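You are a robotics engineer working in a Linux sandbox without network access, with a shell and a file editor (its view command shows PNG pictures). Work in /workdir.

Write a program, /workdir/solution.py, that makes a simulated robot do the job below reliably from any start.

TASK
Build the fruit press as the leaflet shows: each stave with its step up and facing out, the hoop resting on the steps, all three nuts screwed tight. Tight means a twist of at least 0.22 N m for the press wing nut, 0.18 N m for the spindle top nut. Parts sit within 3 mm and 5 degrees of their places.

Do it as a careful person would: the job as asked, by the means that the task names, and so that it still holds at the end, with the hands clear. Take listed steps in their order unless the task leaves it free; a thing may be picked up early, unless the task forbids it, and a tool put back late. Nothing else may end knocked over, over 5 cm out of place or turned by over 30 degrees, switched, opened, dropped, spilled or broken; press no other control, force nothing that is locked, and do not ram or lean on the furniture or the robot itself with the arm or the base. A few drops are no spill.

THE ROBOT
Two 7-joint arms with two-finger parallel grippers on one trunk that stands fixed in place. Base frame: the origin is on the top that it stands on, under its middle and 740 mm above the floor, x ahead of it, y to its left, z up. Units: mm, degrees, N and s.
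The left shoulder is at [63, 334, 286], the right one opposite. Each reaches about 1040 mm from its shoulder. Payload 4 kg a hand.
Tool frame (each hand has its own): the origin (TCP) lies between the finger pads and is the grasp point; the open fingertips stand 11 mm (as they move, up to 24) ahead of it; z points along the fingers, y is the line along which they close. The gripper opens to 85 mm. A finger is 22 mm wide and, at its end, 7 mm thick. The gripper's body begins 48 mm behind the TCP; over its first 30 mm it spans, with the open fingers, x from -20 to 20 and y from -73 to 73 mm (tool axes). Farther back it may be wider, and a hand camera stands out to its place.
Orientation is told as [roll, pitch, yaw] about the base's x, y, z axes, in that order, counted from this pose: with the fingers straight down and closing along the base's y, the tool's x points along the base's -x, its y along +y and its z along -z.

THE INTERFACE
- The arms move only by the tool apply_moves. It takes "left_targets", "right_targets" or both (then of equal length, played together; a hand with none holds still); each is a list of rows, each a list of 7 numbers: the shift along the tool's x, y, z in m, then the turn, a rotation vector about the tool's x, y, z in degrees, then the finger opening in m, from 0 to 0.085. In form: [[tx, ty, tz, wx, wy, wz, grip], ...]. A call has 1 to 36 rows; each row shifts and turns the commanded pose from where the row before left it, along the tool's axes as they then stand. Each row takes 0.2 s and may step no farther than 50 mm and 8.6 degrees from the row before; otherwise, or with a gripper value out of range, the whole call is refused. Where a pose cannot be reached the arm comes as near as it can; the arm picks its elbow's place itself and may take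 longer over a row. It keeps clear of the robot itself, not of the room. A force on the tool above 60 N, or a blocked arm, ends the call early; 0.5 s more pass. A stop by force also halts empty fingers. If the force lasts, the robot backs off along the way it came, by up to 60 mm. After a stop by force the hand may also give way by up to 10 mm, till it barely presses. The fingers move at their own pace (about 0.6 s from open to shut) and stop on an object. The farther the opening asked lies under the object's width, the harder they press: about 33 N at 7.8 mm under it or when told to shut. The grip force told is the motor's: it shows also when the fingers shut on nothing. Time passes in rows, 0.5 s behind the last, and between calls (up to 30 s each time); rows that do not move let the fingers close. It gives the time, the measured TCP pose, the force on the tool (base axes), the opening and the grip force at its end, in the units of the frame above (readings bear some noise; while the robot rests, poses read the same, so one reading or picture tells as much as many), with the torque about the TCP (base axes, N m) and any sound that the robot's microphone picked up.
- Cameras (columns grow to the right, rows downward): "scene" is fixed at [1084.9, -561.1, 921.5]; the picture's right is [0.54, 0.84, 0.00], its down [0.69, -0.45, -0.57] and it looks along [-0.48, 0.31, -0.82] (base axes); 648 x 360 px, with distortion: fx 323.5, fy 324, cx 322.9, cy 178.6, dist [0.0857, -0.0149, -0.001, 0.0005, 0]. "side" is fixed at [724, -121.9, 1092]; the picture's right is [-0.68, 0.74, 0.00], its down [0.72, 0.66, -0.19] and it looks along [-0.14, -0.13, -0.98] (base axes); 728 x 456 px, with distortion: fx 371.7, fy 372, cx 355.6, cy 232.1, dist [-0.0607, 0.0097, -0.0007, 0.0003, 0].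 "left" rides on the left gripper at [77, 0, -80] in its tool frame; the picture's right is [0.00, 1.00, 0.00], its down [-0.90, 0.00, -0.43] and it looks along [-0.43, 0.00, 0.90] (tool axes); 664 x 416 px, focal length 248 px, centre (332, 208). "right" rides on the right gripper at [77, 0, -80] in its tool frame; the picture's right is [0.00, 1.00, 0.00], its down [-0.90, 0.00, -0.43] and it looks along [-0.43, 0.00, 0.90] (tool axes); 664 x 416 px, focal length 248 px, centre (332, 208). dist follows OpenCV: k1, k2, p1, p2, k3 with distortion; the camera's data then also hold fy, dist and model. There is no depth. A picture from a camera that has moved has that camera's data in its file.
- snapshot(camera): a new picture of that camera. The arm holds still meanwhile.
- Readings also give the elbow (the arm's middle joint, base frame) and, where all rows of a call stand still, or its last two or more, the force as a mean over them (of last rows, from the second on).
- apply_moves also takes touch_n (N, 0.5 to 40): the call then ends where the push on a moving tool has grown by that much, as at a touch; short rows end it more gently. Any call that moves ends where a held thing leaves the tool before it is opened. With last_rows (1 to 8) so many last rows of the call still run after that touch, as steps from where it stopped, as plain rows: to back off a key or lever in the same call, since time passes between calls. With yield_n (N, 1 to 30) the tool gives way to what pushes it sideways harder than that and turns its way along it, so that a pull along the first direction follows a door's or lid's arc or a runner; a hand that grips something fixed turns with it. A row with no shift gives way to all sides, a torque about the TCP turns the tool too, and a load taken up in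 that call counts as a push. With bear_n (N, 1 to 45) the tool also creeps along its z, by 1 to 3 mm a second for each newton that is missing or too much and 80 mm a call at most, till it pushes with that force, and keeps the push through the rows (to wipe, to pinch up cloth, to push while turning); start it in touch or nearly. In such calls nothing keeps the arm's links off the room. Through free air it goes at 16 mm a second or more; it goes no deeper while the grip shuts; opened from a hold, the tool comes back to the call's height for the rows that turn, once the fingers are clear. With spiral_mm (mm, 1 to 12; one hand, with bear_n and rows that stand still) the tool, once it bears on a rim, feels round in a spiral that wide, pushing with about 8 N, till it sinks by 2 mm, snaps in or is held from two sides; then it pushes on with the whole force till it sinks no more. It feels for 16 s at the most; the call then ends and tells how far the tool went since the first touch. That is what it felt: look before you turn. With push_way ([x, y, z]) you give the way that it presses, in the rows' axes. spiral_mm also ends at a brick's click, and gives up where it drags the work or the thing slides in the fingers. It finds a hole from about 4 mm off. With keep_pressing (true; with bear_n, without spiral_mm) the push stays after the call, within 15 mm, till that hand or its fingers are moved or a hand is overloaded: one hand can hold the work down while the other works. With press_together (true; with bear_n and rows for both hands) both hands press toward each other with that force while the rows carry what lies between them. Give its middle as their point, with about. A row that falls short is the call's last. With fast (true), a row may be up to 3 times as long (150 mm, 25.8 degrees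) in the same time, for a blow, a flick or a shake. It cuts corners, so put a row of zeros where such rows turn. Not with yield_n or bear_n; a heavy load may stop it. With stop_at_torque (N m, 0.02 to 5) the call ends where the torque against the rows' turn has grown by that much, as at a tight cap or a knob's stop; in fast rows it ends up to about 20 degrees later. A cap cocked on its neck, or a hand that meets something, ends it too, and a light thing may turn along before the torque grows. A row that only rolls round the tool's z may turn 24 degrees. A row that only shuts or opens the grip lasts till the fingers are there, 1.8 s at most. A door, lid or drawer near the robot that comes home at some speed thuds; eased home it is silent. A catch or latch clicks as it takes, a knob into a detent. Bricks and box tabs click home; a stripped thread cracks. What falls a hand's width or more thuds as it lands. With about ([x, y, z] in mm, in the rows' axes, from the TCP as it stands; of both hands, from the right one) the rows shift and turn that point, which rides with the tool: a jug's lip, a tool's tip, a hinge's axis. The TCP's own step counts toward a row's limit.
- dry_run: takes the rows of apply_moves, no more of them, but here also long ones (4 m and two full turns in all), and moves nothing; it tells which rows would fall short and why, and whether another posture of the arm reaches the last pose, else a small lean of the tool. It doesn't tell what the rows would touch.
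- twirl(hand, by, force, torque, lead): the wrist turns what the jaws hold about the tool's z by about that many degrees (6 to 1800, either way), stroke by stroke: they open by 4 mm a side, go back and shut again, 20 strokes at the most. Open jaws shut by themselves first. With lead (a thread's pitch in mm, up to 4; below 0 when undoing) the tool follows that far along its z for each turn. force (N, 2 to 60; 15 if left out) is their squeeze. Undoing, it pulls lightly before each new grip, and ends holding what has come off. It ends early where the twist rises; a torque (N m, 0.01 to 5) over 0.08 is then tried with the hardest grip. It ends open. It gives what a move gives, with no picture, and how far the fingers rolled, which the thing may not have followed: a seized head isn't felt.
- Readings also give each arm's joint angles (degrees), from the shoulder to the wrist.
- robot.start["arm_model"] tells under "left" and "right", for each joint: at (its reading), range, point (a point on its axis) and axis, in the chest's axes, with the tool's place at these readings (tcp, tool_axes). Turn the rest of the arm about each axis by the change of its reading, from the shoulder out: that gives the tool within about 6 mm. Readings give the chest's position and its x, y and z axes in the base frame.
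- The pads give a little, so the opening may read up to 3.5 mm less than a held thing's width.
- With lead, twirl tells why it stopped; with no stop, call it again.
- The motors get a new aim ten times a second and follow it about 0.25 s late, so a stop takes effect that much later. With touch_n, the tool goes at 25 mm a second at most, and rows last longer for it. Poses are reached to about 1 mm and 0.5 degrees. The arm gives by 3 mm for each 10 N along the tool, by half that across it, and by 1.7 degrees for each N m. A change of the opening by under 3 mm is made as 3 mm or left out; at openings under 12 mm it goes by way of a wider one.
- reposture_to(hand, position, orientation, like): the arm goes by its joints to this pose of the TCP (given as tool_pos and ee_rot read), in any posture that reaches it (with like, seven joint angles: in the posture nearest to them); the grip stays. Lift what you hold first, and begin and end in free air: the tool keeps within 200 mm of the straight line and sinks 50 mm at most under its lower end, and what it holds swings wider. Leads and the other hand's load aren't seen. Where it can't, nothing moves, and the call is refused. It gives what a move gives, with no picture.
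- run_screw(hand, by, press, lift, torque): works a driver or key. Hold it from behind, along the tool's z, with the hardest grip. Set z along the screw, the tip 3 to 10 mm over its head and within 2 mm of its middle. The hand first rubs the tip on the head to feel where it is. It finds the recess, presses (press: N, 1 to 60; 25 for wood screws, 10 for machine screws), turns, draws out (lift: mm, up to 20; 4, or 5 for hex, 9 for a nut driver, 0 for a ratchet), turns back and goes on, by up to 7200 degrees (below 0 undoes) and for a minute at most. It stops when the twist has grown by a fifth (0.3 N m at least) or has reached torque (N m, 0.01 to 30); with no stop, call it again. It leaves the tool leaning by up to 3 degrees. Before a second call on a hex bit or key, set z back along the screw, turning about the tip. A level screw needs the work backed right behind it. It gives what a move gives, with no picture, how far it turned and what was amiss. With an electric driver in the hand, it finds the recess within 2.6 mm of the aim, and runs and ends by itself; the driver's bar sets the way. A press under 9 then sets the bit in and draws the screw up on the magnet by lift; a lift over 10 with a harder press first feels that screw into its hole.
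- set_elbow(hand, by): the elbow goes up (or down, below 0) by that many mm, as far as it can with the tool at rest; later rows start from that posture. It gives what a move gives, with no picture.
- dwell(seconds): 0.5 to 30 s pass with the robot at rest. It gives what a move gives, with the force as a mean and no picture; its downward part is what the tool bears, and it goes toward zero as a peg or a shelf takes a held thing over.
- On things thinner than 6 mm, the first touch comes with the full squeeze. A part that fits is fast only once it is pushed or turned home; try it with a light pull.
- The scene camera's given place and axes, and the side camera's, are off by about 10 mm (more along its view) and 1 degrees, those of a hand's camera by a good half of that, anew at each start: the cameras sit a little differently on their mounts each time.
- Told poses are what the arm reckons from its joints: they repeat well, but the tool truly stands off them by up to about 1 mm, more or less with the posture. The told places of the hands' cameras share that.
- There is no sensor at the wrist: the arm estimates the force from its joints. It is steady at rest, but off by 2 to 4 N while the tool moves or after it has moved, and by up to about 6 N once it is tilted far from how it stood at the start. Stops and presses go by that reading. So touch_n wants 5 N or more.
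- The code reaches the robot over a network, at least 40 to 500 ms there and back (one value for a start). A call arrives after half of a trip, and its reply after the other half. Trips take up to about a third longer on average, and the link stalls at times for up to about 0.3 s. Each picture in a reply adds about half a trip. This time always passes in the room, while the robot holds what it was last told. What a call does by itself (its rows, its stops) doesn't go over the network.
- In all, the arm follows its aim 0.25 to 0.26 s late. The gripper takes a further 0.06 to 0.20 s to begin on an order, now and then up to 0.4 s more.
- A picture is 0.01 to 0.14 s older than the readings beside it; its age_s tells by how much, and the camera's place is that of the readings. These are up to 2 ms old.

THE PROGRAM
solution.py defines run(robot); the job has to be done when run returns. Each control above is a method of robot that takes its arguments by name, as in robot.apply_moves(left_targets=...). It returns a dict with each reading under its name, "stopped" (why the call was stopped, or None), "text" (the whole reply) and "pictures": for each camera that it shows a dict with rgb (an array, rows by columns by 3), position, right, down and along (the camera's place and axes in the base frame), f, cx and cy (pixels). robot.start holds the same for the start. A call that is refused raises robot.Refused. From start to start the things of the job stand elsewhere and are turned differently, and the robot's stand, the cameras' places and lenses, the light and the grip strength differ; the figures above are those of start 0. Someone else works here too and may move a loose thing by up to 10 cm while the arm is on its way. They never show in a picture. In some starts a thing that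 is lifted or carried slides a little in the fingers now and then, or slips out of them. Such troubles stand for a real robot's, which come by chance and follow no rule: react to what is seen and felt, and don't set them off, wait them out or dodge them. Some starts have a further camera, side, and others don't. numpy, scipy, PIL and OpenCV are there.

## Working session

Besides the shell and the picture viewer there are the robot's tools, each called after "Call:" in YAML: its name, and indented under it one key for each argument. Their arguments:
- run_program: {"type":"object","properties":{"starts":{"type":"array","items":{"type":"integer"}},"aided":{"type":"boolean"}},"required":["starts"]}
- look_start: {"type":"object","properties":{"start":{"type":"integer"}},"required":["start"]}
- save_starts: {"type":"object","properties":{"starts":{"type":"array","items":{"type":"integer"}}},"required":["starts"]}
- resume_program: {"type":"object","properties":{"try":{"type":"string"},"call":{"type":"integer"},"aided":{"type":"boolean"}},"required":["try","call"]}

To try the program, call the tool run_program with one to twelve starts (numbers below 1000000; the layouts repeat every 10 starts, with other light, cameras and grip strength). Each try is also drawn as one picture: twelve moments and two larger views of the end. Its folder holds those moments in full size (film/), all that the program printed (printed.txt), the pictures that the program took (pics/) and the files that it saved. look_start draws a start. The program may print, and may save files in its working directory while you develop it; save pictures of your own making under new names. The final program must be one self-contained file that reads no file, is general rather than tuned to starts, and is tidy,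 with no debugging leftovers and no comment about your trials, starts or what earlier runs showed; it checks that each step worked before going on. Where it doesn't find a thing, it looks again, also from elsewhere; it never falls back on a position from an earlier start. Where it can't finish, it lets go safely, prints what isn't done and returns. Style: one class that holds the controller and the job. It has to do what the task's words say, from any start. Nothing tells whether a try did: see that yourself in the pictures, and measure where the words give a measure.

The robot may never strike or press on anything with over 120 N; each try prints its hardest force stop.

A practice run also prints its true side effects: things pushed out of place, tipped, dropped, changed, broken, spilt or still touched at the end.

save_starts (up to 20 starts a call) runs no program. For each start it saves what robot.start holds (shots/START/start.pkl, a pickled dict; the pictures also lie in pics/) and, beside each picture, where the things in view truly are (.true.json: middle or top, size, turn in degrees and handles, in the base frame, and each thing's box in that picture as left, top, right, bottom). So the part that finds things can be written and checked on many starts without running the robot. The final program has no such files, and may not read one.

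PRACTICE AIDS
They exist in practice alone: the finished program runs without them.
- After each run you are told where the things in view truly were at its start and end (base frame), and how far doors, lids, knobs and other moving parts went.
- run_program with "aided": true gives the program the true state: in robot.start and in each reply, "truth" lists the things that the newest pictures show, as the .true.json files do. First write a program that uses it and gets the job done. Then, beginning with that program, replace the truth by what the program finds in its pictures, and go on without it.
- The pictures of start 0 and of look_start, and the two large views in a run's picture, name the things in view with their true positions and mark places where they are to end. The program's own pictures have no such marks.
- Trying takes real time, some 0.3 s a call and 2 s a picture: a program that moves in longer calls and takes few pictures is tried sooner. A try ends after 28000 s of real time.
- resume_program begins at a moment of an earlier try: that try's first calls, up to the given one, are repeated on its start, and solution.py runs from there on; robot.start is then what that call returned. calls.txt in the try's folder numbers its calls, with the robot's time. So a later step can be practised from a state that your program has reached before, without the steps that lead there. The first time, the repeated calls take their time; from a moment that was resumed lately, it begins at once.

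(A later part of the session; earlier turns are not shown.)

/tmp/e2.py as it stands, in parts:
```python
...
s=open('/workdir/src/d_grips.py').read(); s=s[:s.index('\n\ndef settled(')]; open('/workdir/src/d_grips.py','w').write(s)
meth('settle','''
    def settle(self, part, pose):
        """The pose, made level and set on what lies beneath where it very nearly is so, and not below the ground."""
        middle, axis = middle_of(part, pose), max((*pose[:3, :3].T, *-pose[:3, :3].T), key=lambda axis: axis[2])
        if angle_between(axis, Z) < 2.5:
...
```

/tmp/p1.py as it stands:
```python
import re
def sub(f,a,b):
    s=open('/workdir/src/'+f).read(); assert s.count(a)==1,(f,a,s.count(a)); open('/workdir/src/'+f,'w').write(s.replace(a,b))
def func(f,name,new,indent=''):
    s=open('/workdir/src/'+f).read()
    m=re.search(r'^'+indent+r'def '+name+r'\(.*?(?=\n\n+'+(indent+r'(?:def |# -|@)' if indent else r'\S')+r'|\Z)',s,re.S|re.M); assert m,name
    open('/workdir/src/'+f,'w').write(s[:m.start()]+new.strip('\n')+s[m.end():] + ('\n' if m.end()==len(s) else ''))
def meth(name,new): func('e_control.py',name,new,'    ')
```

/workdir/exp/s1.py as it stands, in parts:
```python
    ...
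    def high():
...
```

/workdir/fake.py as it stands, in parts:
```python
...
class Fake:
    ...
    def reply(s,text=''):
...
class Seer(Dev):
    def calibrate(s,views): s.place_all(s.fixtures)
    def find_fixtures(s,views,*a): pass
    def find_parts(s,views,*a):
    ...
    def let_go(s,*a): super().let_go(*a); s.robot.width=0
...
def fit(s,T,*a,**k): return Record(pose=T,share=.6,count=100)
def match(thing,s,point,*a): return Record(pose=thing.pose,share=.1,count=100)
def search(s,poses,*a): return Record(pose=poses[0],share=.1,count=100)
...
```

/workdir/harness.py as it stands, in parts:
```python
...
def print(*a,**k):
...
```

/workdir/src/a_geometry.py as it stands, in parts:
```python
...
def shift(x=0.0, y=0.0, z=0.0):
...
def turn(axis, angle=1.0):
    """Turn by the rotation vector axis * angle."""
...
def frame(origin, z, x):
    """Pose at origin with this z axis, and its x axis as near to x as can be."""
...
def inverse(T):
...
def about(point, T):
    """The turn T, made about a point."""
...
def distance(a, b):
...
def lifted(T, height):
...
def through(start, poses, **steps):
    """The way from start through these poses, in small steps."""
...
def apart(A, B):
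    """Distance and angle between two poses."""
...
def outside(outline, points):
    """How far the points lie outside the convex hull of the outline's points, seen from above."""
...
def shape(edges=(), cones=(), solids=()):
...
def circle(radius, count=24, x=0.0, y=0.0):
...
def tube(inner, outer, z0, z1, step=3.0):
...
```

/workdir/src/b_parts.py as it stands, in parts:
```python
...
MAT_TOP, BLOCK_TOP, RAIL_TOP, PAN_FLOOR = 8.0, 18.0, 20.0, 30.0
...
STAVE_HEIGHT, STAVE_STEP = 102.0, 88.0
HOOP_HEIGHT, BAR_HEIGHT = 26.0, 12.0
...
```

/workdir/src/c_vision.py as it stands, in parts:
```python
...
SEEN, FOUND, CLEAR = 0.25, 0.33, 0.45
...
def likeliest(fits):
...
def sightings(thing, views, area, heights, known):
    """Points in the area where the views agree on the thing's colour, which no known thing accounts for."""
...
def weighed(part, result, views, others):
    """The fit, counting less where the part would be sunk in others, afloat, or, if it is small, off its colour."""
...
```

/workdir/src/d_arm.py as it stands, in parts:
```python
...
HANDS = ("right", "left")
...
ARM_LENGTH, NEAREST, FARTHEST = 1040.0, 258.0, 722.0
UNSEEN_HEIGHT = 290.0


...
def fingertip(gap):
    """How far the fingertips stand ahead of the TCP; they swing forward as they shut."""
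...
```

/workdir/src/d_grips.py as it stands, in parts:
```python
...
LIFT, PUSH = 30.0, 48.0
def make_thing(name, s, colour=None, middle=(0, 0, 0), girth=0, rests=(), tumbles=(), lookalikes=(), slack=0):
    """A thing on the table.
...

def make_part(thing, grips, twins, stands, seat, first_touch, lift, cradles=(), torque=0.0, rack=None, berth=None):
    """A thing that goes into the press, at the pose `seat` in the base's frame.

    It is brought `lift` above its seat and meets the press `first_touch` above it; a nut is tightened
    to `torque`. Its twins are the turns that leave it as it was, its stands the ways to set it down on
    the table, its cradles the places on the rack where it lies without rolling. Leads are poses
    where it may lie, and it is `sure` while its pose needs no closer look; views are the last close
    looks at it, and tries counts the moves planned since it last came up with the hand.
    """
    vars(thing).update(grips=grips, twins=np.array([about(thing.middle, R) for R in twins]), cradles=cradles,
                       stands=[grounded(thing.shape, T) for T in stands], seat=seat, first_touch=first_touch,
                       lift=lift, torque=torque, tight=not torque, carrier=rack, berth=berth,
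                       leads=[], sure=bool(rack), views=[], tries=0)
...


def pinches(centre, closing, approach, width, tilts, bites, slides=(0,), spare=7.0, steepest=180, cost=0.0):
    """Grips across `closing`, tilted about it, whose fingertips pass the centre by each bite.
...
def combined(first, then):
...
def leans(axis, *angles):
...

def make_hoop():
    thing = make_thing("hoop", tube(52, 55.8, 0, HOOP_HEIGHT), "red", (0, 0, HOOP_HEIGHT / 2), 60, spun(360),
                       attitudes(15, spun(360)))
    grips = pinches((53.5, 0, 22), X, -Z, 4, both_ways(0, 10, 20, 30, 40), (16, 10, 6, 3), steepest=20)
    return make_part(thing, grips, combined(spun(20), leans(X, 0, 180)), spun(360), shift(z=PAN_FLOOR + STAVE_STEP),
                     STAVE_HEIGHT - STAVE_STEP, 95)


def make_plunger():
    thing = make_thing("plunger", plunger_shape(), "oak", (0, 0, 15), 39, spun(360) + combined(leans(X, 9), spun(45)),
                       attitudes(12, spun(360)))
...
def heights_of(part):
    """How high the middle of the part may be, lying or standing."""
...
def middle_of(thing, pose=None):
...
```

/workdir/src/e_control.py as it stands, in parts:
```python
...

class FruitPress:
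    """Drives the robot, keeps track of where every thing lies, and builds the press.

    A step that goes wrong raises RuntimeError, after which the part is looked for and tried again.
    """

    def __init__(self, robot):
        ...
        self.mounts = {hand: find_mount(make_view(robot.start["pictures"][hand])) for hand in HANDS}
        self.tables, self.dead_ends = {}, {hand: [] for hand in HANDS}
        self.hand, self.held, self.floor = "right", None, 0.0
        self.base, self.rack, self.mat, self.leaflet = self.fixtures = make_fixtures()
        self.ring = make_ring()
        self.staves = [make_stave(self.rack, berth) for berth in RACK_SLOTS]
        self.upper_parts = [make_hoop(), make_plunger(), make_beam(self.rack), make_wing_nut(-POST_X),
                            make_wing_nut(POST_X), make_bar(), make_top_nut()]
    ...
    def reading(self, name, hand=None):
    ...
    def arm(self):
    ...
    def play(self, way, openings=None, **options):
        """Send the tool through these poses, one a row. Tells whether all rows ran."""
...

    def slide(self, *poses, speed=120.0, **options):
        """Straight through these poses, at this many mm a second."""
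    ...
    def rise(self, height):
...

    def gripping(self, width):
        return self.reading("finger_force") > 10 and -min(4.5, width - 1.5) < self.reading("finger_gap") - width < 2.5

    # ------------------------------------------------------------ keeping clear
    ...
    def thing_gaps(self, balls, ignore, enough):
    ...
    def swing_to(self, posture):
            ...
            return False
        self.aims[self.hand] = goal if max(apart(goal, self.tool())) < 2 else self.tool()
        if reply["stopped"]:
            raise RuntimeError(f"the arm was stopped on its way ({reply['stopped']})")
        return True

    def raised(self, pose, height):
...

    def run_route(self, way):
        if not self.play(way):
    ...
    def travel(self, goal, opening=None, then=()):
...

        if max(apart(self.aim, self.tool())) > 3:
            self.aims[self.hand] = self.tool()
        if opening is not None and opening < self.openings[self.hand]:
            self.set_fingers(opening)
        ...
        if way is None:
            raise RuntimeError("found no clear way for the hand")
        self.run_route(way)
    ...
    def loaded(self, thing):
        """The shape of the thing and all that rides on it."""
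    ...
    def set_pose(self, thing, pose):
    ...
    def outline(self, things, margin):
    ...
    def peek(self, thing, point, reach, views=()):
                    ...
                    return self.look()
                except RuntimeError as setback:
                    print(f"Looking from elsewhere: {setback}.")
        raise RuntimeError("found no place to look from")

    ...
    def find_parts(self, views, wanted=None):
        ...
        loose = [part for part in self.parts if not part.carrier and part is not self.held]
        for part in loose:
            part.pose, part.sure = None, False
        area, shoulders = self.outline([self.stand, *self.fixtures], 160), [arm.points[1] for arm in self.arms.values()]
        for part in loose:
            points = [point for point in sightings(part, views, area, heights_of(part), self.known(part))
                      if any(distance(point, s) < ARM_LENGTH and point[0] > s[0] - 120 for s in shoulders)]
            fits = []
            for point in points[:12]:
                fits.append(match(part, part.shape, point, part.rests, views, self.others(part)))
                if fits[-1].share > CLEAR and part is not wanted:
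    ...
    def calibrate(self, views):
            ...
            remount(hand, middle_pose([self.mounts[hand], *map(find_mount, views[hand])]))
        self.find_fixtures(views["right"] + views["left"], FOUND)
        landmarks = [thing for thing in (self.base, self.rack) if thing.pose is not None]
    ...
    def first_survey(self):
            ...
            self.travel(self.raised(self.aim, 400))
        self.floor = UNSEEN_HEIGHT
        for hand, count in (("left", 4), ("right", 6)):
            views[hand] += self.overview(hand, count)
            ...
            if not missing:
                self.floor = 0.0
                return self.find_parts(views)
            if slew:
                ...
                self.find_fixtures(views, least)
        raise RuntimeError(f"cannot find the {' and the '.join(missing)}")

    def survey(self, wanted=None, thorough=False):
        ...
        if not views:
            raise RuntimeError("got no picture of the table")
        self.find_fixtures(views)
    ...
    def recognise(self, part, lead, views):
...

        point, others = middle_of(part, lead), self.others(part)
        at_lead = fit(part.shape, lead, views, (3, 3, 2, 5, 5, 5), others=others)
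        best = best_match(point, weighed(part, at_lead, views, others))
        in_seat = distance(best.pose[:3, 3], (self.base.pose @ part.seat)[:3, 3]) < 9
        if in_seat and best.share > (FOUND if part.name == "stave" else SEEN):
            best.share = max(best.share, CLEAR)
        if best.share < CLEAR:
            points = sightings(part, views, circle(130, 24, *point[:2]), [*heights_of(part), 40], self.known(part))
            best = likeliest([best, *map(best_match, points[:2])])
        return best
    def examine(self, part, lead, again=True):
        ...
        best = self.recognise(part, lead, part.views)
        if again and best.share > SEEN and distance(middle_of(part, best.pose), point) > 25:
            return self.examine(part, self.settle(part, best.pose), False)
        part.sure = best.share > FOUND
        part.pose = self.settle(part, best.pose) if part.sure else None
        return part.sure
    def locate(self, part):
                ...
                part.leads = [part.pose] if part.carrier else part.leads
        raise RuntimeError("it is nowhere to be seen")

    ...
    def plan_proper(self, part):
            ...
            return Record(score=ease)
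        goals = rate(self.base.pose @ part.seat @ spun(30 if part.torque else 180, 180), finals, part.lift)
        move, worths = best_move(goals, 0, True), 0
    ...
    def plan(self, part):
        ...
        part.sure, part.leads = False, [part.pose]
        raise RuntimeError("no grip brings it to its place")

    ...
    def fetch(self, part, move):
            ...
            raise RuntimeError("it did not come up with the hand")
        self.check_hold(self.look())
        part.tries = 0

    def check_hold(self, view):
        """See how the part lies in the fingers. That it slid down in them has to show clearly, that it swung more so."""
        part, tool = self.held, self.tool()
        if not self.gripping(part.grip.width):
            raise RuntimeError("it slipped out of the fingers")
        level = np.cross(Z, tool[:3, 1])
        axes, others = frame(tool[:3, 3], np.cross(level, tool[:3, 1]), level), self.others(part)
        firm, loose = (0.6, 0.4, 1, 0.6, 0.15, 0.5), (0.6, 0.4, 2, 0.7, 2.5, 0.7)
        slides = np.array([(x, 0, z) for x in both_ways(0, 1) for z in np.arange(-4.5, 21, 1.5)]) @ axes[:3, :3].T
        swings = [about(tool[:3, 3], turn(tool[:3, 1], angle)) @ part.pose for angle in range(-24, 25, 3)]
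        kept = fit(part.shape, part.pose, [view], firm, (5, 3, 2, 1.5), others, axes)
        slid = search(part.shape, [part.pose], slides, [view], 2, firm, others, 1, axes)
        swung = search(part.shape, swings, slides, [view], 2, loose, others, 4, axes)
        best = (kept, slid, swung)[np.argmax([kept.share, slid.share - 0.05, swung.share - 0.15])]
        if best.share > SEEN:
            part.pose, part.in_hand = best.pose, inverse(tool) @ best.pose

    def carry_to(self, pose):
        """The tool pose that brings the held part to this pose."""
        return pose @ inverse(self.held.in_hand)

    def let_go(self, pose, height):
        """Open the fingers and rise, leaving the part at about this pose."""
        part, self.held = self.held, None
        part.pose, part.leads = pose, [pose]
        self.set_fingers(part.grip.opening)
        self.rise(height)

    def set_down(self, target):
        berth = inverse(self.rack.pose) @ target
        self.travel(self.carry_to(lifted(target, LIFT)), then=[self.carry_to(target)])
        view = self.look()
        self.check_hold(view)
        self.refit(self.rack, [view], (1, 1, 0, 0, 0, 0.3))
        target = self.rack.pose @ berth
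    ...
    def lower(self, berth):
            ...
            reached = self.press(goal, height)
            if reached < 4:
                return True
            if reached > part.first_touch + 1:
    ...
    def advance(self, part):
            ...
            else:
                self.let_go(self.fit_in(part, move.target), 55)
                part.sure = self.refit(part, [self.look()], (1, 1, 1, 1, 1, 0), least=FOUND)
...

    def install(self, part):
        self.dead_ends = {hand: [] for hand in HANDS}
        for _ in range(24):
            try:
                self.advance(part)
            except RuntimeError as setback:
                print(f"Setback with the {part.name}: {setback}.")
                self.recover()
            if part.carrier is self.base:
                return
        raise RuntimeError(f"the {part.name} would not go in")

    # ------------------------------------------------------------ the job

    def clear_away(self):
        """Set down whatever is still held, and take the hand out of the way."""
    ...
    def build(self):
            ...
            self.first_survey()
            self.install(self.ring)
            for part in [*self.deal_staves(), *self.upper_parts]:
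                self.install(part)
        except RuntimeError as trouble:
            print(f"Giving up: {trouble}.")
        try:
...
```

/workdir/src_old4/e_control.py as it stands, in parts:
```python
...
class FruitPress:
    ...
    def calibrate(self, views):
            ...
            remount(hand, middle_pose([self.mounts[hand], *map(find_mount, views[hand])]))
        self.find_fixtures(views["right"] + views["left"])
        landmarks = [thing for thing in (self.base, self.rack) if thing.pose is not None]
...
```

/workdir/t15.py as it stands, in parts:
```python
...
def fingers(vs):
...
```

```bash
cd /workdir && cat > /tmp/p24.py <<'E'
exec(open('/tmp/p1.py').read())
C='e_control.py'
# ---- work zone
sub('d_arm.py','UNSEEN_HEIGHT = 290.0\n','''
# Farther than this from the base, the rack and the mat, unseen things may stand this high.
WORK_RADIUS, UNSEEN_HEIGHT = 500.0, 290.0
''')
sub(C,'''        self.tables, self.dead_ends = {}, {hand: [] for hand in HANDS}
        self.hand, self.held, self.floor = "right", None, 0.0
''','''        self.tables, self.dead_ends = {}, {hand: [] for hand in HANDS}
        self.hand, self.held, self.surveyed = "right", None, False
        self.bumps, self.heeded, self.searches = 0, 0, 0
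''')
meth('gaps','''
    def remoteness(self, points):
        """How far the points lie beyond the part of the table where the work is done."""
        if not self.surveyed:
            return np.full(points.shape[:-1], np.inf)
        centres = [thing.pose[:2, 3] for thing in (self.base, self.rack, self.mat)]
        return np.min([np.hypot(points[..., 0] - x, points[..., 1] - y) for x, y in centres], axis=0) - WORK_RADIUS

    def gaps(self, balls, ignore=(), enough=20.0):
        """For each set of balls, its least distance to the table, the things on it and what may stand unseen."""
        heights = balls[..., 2]
        room = np.minimum(heights, np.maximum(heights - UNSEEN_HEIGHT, -self.remoteness(balls))) - balls[..., 3]
        return np.minimum(room.min(axis=1), self.thing_gaps(balls, ignore, enough))
''')
sub(C,'''        self.floor = UNSEEN_HEIGHT
''','')
sub(C,'''                self.floor = 0.0
''','''                self.surveyed = True
''')
# ---- aim follows the readings in free air; bumps
sub(C,'''    def slide(self, *poses,''','''    def take_bearings(self):
        """In free air, go by where the tool truly stands: the sum of its rows drifts off that."""
        self.aims[self.hand] = self.tool()

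    def slide(self, *poses,''')
sub(C,'''        self.aims[self.hand] = goal if max(apart(goal, self.tool())) < 2 else self.tool()
        if reply["stopped"]:
            raise RuntimeError(f"the arm was stopped on its way ({reply['stopped']})")
        return True
''','''        self.check_arrival(not reply["stopped"])
        return True
''')
meth('run_route','''
    def check_arrival(self, arrived):
        self.take_bearings()
        if not arrived:
            reason = self.readings["stopped"] or "out of reach"
            self.bumps += "force" in reason or "blocked" in reason
            raise RuntimeError(f"the hand was stopped on its way ({reason})")

    def run_route(self, way):
        """Follow a way through free air; slowly, once the hand has met something there."""
        self.check_arrival(self.play(through(self.aim, way, stride=16, angle=3) if self.bumps else way))
''')
sub(C,'''        if max(apart(self.aim, self.tool())) > 3:
            self.aims[self.hand] = self.tool()
        if opening''','''        self.take_bearings()
        if opening''')
sub(C,'raise RuntimeError("found no clear way for the hand")','raise LookupError("found no clear way for the hand")')
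sub(C,'''                except RuntimeError as setback:
                    print(f"Looking from elsewhere: {setback}.")
        raise RuntimeError("found no place to look from")''','''                except LookupError as setback:
                    print(f"Looking from elsewhere: {setback}.")
        raise LookupError("found no place to look from")''')
sub(C,'''            except RuntimeError as setback:
                print(f"Leaving out a picture''','''            except LookupError as setback:
                print(f"Leaving out a picture''')
sub(C,'''        view = self.look()
        self.check_hold(view)
        if not self.refit(self.base,''','''        self.take_bearings()
        view = self.look()
        self.check_hold(view)
        if not self.refit(self.base,''')
# ---- fixtures stay unless clearly elsewhere
meth('find_fixtures','''
    def find_fixtures(self, views, least=FOUND):
        """Find the base, the rack, the mat and the leaflet. Each stays where it was, unless it is clearly elsewhere."""
        stays = [(thing, thing.pose, 0.0 if thing.pose is None else
                  fit(self.loaded(thing), thing.pose, views, (2, 2, 0, 0, 0, 1), (3, 2, 1.5)).share)
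                 for thing in self.fixtures]
        stays = [(thing, pose, share) for thing, pose, share in stays if share < FOUND]
        for thing, _, _ in stays:
            self.set_pose(thing, None)
        for thing, pose, share in stays:
            area = circle(650, x=500) if self.base.pose is None else self.outline([self.base], 450)
            known = [t for t in self.known(thing) if t is not self.held]
            fits = [match(thing, self.loaded(thing), point, thing.rests, views, self.others(thing))
                    for point in sightings(thing, views, area, thing.middle[2:], known)[:3]]
            fits = [result for result in fits if result.share > max(least, share + 0.1)
                    and (pose is None or distance(middle_of(thing, result.pose), middle_of(thing, pose)) < 160)]
            self.set_pose(thing, likeliest(fits).pose if fits else pose)

    def sightings_of(self, part, views, area, heights):
        """Where the part's colour shows in this area: only on the table, near the work and within reach."""
        top, shoulders = self.outline([self.stand, *self.fixtures], 130), [arm.points[1] for arm in self.arms.values()]
        return [point for point in sightings(part, views, top if area is None else area, heights, self.known(part))
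                if outside(top, point) < 0 and self.remoteness(point) < -60
                and any(distance(point, s) < ARM_LENGTH and point[0] > s[0] - 120 for s in shoulders)]
''')
sub(C,'''        area, shoulders = self.outline([self.stand, *self.fixtures], 160), [arm.points[1] for arm in self.arms.values()]
        for part in loose:
            points = [point for point in sightings(part, views, area, heights_of(part), self.known(part))
                      if any(distance(point, s) < ARM_LENGTH and point[0] > s[0] - 120 for s in shoulders)]
            fits = []
            for point in points[:12]:
''','''        for part in loose:
            fits = []
            for point in self.sightings_of(part, views, None, heights_of(part))[:12]:
''')
sub(C,'self.find_fixtures(views["right"] + views["left"], FOUND)','self.find_fixtures(views["right"] + views["left"])')
sub(C,'''        point, others = middle_of(part, lead), self.others(part)
        at_lead = fit(part.shape, lead, views, (3, 3, 2, 5, 5, 5), others=others)
        best = best_match(point, weighed(part, at_lead, views, others))
        in_seat = distance(best.pose[:3, 3], (self.base.pose @ part.seat)[:3, 3]) < 9
        if in_seat and best.share > (FOUND if part.name == "stave" else SEEN):
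            best.share = max(best.share, CLEAR)
        if best.share < CLEAR:
            points = sightings(part, views, circle(130, 24, *point[:2]), [*heights_of(part), 40], self.known(part))
''','''        def in_seat(result):
            return distance(result.pose[:3, 3], (self.base.pose @ part.seat)[:3, 3]) < 9

        point, others = middle_of(part, lead), self.others(part)
        at_lead = fit(part.shape, lead, views, (3, 3, 2, 5, 5, 5), others=others)
        best = best_match(point, at_lead if in_seat(at_lead) else weighed(part, at_lead, views, others))
        if in_seat(best) and best.share > (FOUND if part.name == "stave" else SEEN):
            best.share = max(best.share, CLEAR)
        if best.share < CLEAR:
            points = self.sightings_of(part, views, circle(130, 24, *point[:2]), [*heights_of(part), 40])
''')
sub(C,'''        if again and best.share > SEEN and distance(middle_of(part, best.pose), point) > 25:
            return self.examine(part, self.settle(part, best.pose), False)
        part.sure = best.share > FOUND
''','''        astray = distance(middle_of(part, best.pose), point)
        if again and best.share > SEEN and astray > 25:
            return self.examine(part, self.settle(part, best.pose), False)
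        part.sure = best.share > (FOUND if astray < 25 + part.slack else CLEAR) and astray < 80
''')
sub(C,'''        raise RuntimeError("it is nowhere to be seen")''','''        self.searches += 1
        raise LookupError("it is nowhere to be seen")''')
sub(C,'raise RuntimeError("no grip brings it to its place")','raise LookupError("no grip brings it to its place")')
sub(C,'raise RuntimeError(f"cannot find the {','raise LookupError(f"cannot find the {')
sub(C,'raise RuntimeError("got no picture of the table")','raise LookupError("got no picture of the table")')
# ---- holding
sub(C,'''    def gripping(self, width):
        return self.reading("finger_force") > 10 and -min(4.5, width - 1.5) < self.reading("finger_gap") - width < 2.5
''','''    def holding(self):
        return self.reading("finger_force") > 8 and self.reading("finger_gap") > 1.5

    def gripping(self, width):
        return self.holding() and -4.5 < self.reading("finger_gap") - width < 2.5
''')
meth('check_hold','''
    def check_hold(self, view):
        """See how the part lies in the fingers. That it slid has to show clearly, that it swung or twisted more so."""
        if not self.holding():
            raise RuntimeError("it slipped out of the fingers")
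        part, tool, gap = self.held, self.tool(), float(self.reading("finger_gap"))
        shifted = 0 if self.gripping(part.grip.width) else part.grip.width - gap
        level = np.cross(Z, tool[:3, 1])
        axes, others = frame(tool[:3, 3], np.cross(level, tool[:3, 1]), level), self.others(part)
        tips = shift(*(fingertip(gap) - 5) * tool[:3, 2]) @ axes
        firm, loose, free = (0.6, 0.4, 1, 0.6, 0.15, 0.5), (0.6, 0.4, 2, 0.7, 2.5, 0.7), (2, 0.6, 2, 3, 2, 2)
        slides, nudges = (np.array([*product(xs, both_ways(shifted / 2), zs)]) @ axes[:3, :3].T for xs, zs in (
            (both_ways(0, 1), np.arange(-4.5, 30 if shifted else 21, 1.5)), (both_ways(0, 2, 4, 6), (-2, 0, 2, 4))))
        swings = [about(tool[:3, 3], turn(tool[:3, 1], angle)) @ part.pose for angle in range(-24, 25, 3)]
        twists = [tips @ turn(angles) @ inverse(tips) @ part.pose
                  for angles in product(both_ways(0, 3, 7, 12, 18), both_ways(0, 4), both_ways(0, 3, 6))]
        kept = fit(part.shape, part.pose, [view], firm, (5, 3, 2, 1.5), others, axes)
        slid = search(part.shape, [part.pose], slides, [view], 2, firm, others, 1, axes)
        swung = search(part.shape, swings, slides, [view], 2, loose, others, 4, axes)
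        twisted = search(part.shape, twists, nudges, [view], 2, free, others, 4, tips)
        merits = [kept.share, slid.share - 0.05, swung.share - 0.15, (twisted.share - 0.17) * (twisted.share > 0.4)]
        best = (kept, slid, swung, twisted)[np.argmax(merits)]
        if best.share > SEEN:
            part.pose, part.in_hand = best.pose, inverse(tool) @ best.pose
        if shifted:
            part.grip = Record(**{**vars(part.grip), "width": gap})
            if best.share < CLEAR or part.torque:
                raise RuntimeError("it has shifted in the fingers")
''')
meth('recover','''
    def recover(self, part):
        """After a setback: put back what the fingers still hold or note where it fell, and see what they met."""
        if self.held and self.holding():
            self.rise(LIFT)
            self.set_down(part.source)
        elif self.held:
            self.let_go(grounded(part.shape, part.pose, MAT_TOP), LIFT)
        if self.bumps > self.heeded:
            self.heeded = self.bumps
            self.find_fixtures(self.overview(self.hand) or [self.look()])
            if part.sure and not part.carrier:
                part.sure, part.leads = False, [part.pose]
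''')
meth('install','''
    def install(self, part):
        """Work on the part till it is in its place, or there is no hope of that. Tells which."""
        self.dead_ends = {hand: [] for hand in HANDS}
        self.bumps = self.heeded = self.searches = 0
        for _ in range(30):
            try:
                self.recover(part)
                self.advance(part)
            except SETBACKS as setback:
                print(f"Setback with the {part.name}: {setback}.")
            if part.carrier is self.base or max(self.bumps, self.searches) > 2:
                break
        return part.carrier is self.base
''')
sub(C,'''            self.install(self.ring)
            for part in [*self.deal_staves(), *self.upper_parts]:
                self.install(part)
        except RuntimeError as trouble:''','''            if not (self.install(self.ring) and all(map(self.install, [*self.deal_staves(), *self.upper_parts]))):
                print("Giving up.")
        except SETBACKS as trouble:''')
sub(C,'''        except RuntimeError as trouble:
            print(f"The hand''','''        except SETBACKS as trouble:
            print(f"The hand''')
sub(C,'''class FruitPress:
    """Drives the robot, keeps track of where every thing lies, and builds the press.

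    A step that goes wrong raises RuntimeError, after which the part is looked for and tried again.
    """
''','''# A move that goes wrong raises the first of these; the second tells that no way, grip or part was found.
SETBACKS = RuntimeError, LookupError


class FruitPress:
    """Drives the robot, keeps track of where every thing lies, and builds the press.

    After a setback the part is looked for and tried again.
    """
''')
# ---- hoop: deep grip, let go a little above its seat
sub('d_grips.py','def make_part(thing, grips, twins, stands, seat, first_touch, lift, cradles=(), torque=0.0, rack=None, berth=None):',
 'def make_part(thing, grips, twins, stands, seat, first_touch, lift, cradles=(), torque=0, rack=None, berth=None,\n              release=0):')
sub('d_grips.py','''    It is brought `lift` above its seat and meets the press `first_touch` above it; a nut is tightened
    to `torque`. Its twins are the turns that leave it as it was, its stands the ways to set it down on
    the table, its cradles the places on the rack where it lies without rolling. Leads are poses
    where it may lie, and it is `sure` while its pose needs no closer look; views are the last close
    looks at it, and tries counts the moves planned since it last came up with the hand.
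''','''    It is let go `release` above its seat, is brought `lift` above that place and meets the press `first_touch`
    above it; a nut is tightened to `torque`. Its twins are the turns that leave it as it was, its stands the
    ways to set it down on the table, its cradles the places on the rack where it lies without rolling. Leads are
    poses where it may lie, and it is `sure` while its pose needs no closer look; views are the last close looks
    at it, and tries counts the moves planned since it last came up with the hand.
''')
sub('d_grips.py','lift=lift, torque=torque,','lift=lift, release=release, torque=torque,')
func('d_grips.py','make_hoop','''
def make_hoop():
    """Only a deep grip keeps the hoop level. The inner finger then ends on the staves, just before the hoop is home."""
    thing = make_thing("hoop", tube(52, 55.8, 0, HOOP_HEIGHT), "red", (0, 0, HOOP_HEIGHT / 2), 60, spun(360),
                       attitudes(15, spun(360)))
    grips = [grip for bites, cost in (((12.5,), 0), ((8, 4), 3)) for grip in pinches(
        (53.5, 0, 22), X, -Z, 4, both_ways(0, 10, 20, 30, 40), bites, steepest=20, cost=cost)]
    return make_part(thing, grips, combined(spun(20), leans(X, 0, 180)), spun(360), shift(z=PAN_FLOOR + STAVE_STEP),
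                     STAVE_HEIGHT - STAVE_STEP - 7, 88, release=7)
''')
sub(C,'''        goals = rate(self.base.pose @ part.seat @ spun(30 if part.torque else 180, 180), finals, part.lift)''',
'''        seat = lifted(self.base.pose @ part.seat, part.release)
        goals = rate(seat @ spun(30 if part.torque else 180, 180), finals, part.lift)''')
sub(C,'self.let_go(self.fit_in(part, move.target), 55)','self.let_go(lifted(self.fit_in(part, move.target), -part.release), 55)')
sub(C,'            if reached < 4:\n','            if reached < min(4, part.first_touch / 3):\n')
E
python /tmp/p24.py && grep -n "self.floor\|\.floor" src/*.py harness.py fake.py; grep -h "stopped in row" -o runs/023_start66/log.txt | wc -l; grep -h ">>" runs/02[123]*/log.txt | sed 's/[0-9.]\+/N/g; s/right\|left hand/H/g' | sort | uniq -c | sort -rn | cut -c1-260 | head -24
```

```text
60
    729       >> ["stopped in row N (H hand): the force on the tool changed by as much as was asked; the commanded pose now lies on the row's line, as far along as the tool got"]
    157       >> ["stopped in row N (H): the force on the tool changed by as much as was asked; the commanded pose now lies on the row's line, as far along as the tool got"]
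     60       >> ['stopped in row N (H hand): the torque grew by the amount asked; the commanded pose is now the measured one']
     34       >> ['stopped in row N (H): the force on the tool passed its limit at N N (the readings are from after the stop); the commanded pose is now the measured one']
     20       >> ['fingers rolled: N', 'strokes: N', 'stopped: the twist at the wrist rose to the torque asked for']
     19       >> ['stopped in row N (H): the held thing left the tool; the commanded pose is now the measured one']
     18       >> ['stopped in row N (H hand): the held thing left the tool; the commanded pose is now the measured one']
     17       >> ['stopped in row N (H): the torque grew by the amount asked; the commanded pose is now the measured one']
     17       >> ['fingers rolled: N', 'strokes: N']
      7       >> ['H hand out of reach, approached as far as the arm can: row N (row N: joint N at its end (N is at the shoulder); short by N mm and N degrees)']
      4       >> ['heard: thud', 'stopped in row N (H hand): the held thing left the tool; the commanded pose is now the measured one']
      3       >> ['the left wrist leant on something, up to N N', 'stopped in row N (H): the arm was blocked (hand on something outside); the commanded pose is now the measured one']
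      3       >> ['the left upper arm leant on something, up to N N']
      3       >> ['stopped in row N (H hand): the force on the tool passed its limit at N N (the readings are from after the stop); the commanded pose is now the measured one']
      3       >> ['stopped in row N (H hand): the arm was blocked (hand on something outside); the commanded pose is now the measured one']
      3       >> ['heard: thud', 'stopped in row N (H): the held thing left the tool; the commanded pose is now the measured one']
      2       >> ['stopped (H hand): the held thing left the tool; the commanded pose is now the measured one']
      2       >> ["H hand out of reach, approached as far as the arm can: row N (row N: the arm would meet the robot's body; short by N mm and N degrees)"]
      1       >> ['the left wrist leant on something, up to N N', 'stopped in row N (H): the force on the tool passed its limit at N N (the readings are from after the stop); the commanded pose is now the measured one']
      1       >> ['heard: thud, thud, thud']
      1       >> ['heard: thud, thud', 'stopped in row N (H): the held thing left the tool; the commanded pose is now the measured one']
      1       >> ['H out of reach, approached as far as the arm can: row N (row N: the arm would meet the other arm; short by N mm and N degrees)']
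```

```bash
cd /workdir && ls && wc -l src/*.py harness.py && cat mk.sh && cat harness.py
```

```text
__pycache__
ba.py
base.py
cov.py
cov2.py
dev.py
exp
fake.py
harness.py
harness_old.py
kin.py
lg.sh
mk.sh
mounts19.pkl
mounts_pads.pkl
mounts_true.pkl
nuts0.pkl
pics
runs
shots
solution.py
src
src_old1
src_old2
src_old3
src_old4
src_old5
src_old6
start0
sum22.py
t1.py
t10.py
t11.py
t12.py
t13.py
t14.py
t15.py
t16.py
t17.py
t18.py
t19.py
t2.py
t20.py
t21.py
t22.py
t23.py
t24.py
t25.py
t26.py
t27.py
t28.py
t29.py
t3.py
t30.py
t31.py
t32.py
t33.py
t34.py
t35.py
t36.py
t37.py
t38.py
t39.py
t4.py
t40.py
t41.py
t42.py
t43.py
t44.py
t45.py
t46.py
t47.py
t48.py
t49.py
t5.py
t50.py
t51.py
t52.py
t53.py
t54.py
t55.py
t56.py
t57.py
t58.py
t59.py
t6.py
t60.py
t61.py
t62.py
t63.py
t7.py
t8.py
t9.py
tool.py
util.py
v
worlds
   331 src/a_geometry.py
   105 src/b_parts.py
   286 src/c_vision.py
   213 src/d_arm.py
   196 src/d_grips.py
  1044 src/e_control.py
     4 src/z_run.py
    92 harness.py
  2271 total
#!/bin/bash
# mk.sh        -> final solution.py ; mk.sh dev [experiment.py] -> with logging harness
cd /workdir
if [ -n "$1" ]; then cat src/[a-y]_*.py harness.py $2 > solution.py; else cat src/*.py > solution.py; fi
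python -c "import ast;ast.parse(open('/workdir/solution.py').read())"


# ---------------------------------------------------------------- dev harness
import json, pickle, time, os, sys, builtins, warnings, traceback, resource
warnings.simplefilter("ignore")
np.set_printoptions(precision=1, suppress=True, linewidth=200)
LIMIT=7500; T0=time.time(); LOG=open('log.txt','w')
def print(*a,**k):
    k.pop('flush',None); builtins.print(*a,file=LOG,flush=True,**k)
    if os.getcwd().startswith('/tmp/fake') or str(a[0]).startswith(('Setback','Giving','Not in','The ','Leaving','Looking','CRASH')): builtins.print(*a,**k)
def show(T): return 'None' if T is None else f'{np.round(T[:3,3],1).tolist()} rpy {np.round(Rotation.from_matrix(T[:3,:3]).as_euler("xyz",degrees=True),1).tolist()}'
def delta(A,B): return f'{np.round((B-A)[:3,3],1).tolist()} {np.round(rotation_vector(B@inverse(A)),1).tolist()}'
fit0,match0,search0=fit,match,search
def fit(s,T,views,spread,*a,**k):
    r=fit0(s,T,views,spread,*a,**k); f=sys._getframe(1); who=f.f_code.co_name
    if who in("refit","align","check_hold","recognise","approach"):
        t=f.f_locals.get('thing') or f.f_locals.get('part')
        print(f'      {who} {t.name} {r.share:.2f} n{r.count} by {delta(T,r.pose)}')
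        if who=='refit' and t.name=='stave' and sys._getframe(2).f_code.co_name=="approach":
            print(f'        facing margin {r.share-fit0(s,r.pose@turn(Z,180),views,spread,*a,**k).share:.2f}')
    return r
def search(s,poses,*a,**k):
    r=search0(s,poses,*a,**k); f=sys._getframe(1)
    if f.f_code.co_name=='check_hold':
        b=f.f_locals['kept']; T=f.f_locals['tool']
        if r.share>b.share+.04: print(f'      slid? {r.share:.2f} in tool {delta(inverse(T)@f.f_locals["part"].pose,inverse(T)@r.pose)}')
    return r
def match(thing,s,point,turns,views,others):
    t=time.time(); r=match0(thing,s,point,turns,views,others)
    print(f'      match {thing.name} near {np.round(point).astype(int).tolist()} {len(turns)}t {r.share:.2f} n{r.count} {show(r.pose)} {time.time()-t:.1f}s'); return r
class Dev(FruitPress):
    n = 0; nv = 0
    def call(self, control, **k):
        self.n += 1
        if time.time()-T0>LIMIT: raise TimeoutError
        try: r = super().call(control, **k)
        except RuntimeError as e: self.n -= 1; print('REFUSED',control,e); raise
        if control != 'snapshot':
            extra = [l for l in r['text'].split('\n') if l and not l.startswith(('left_', 'right_', 'clock', 'chest')) and 'joints allow' not in l and not l.startswith(('hardest','stops so'))]
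            o = {a: (len(b) if 'targets' in a else b) for a, b in k.items() if a not in ('like','hand','position','orientation')}
            R = self.reading; f=sys._getframe(1); who=[]
            while f and len(who)<2:
                if f.f_code.co_name not in("play","slide","call","run_route",'<genexpr>','swing_above_goal'): who.append(f.f_code.co_name)
                f=f.f_back
            print(f"#{self.n} t{r.get('clock')} {self.hand[0]} {who[1]}.{who[0]}", *o.values(), 'at', R('tool_pos'), R('ee_rot'), 'F', R('wrist_force'), 'Tz', R('ft_torque')[2], 'gap', R('finger_gap'), R('finger_force'), 'J', R('joint angles').round().astype(int), *(['\n      >>', extra] if extra else []))
        else:
            c = k['camera']; P = r['pictures'][c]; name = f'v{self.nv:03d}'; self.nv += 1
            cv2.imwrite(name + '.png', P['rgb'][:, :, ::-1])
            d = {k: (v.tolist() if hasattr(v, 'tolist') else v) for k, v in P.items() if k != 'rgb'}
            d['state'] = {k: v for k, v in self.readings.items() if k.startswith(('left_', 'right_'))}
            d['truth'] = r.get('truth'); d['hand'] = c; d['mount'] = self.mounts[c].tolist(); d['table']=np.asarray(self.tables.get(c,np.zeros(3))).tolist()
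            d['things'] = [(t.name, t.pose.tolist()) for t in self.things if t.pose is not None]
            json.dump(d, open(name + '.json', 'w'))
            print(f'#{self.n} snap {name}')
        return r
    def plan(self,part):
        t=time.time(); m=super().plan(part); g=m.grip
        print(f'PLAN {part.name} {m.hand} final {getattr(m,"final","PUSH")} score {m.score:.1f} w{g.width}{"R"*getattr(g,"rough",0)} grip {show(g.pose@DOWN)} tilt {angle_between((m.source@g.pose)[:3,2],-Z):.0f}->{angle_between((m.target@g.pose)[:3,2],-Z):.0f} to {show(m.target)} {time.time()-t:.1f}s'); return m
    def examine(self,part,lead,again=True):
        r=super().examine(part,lead,again); print('EXAMINED',part.name,r,show(part.pose)); return r
    def find_parts(self,views,*a):
        super().find_parts(views,*a); print('WORLD',*[f'\n   {t.name} {show(t.pose)}' for t in self.things[1:] if t.name!='stave'])
    def lower(self,berth):
        n=self.n; r=super().lower(berth); print('LOWERED',self.held.name,r,'calls',self.n-n,delta(self.base.pose@berth,self.held.pose)); return r
    def press(self,goal,height):
        r=super().press(goal,height); T=self.tool()
        print(f'   PRESSED {self.held.name} to {r:.1f} off aim',np.round(T[:3,:3].T@(T-self.aim)[:3,3],1),'grip',show(inverse(self.held.grip.pose)@inverse(self.held.in_hand))); return r
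    def land(self,berth):
        n=self.n; r=super().land(berth); print('LANDED',self.held.name,r,'calls',self.n-n,delta(self.base.pose@berth,self.held.pose)); return r
    def misplaced(self,part):
        r=super().misplaced(part)
        if r[0]<10: print('   off seat',part.name,np.array(r))
        return r
    def install(self,part):
        self.save(part); super().install(part)
    def advance(self,part):
        self.save(part,False); super().advance(part)
    KEYS=('pose','berth','seat','leads','sure','tight')
    def save(self,part,loud=True):
        I=lambda t:None if t is None else [i for i,x in enumerate(self.things) if x is t][0]
        pickle.dump(dict(things=[({k:vars(t)[k] for k in self.KEYS if k in vars(t)},I(t.carrier)) for t in self.things],part=I(part),**{k:vars(self)[k] for k in ('aims','openings','hand','mounts','tables','n')}),open(f'at{self.n}.pkl','wb'))
        if loud: print(f'==== {part.name}: call {self.n}, t{self.readings["clock"]}, real {time.time()-T0:.0f} s, cpu {time.process_time():.0f} s, {resource.getrusage(resource.RUSAGE_SELF).ru_maxrss>>10} MB')
    def restore(self,run,n):
        d=pickle.load(open(f'/workdir/runs/{run}/at{n}.pkl','rb'))
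        for t,(v,c) in zip(self.things,d.pop('things')): vars(t).update(v); t.carrier=None if c is None else self.things[c]
        part=self.things[d.pop('part')]; vars(self).update(d); return part
def run(robot):
    d=Dev(robot)
    try: job(d)
    except Exception: print('CRASH',traceback.format_exc())
    print('==== end',d.readings['clock'],f'real {time.time()-T0:.0f} cpu {time.process_time():.0f}')
def job(d): d.build()
```

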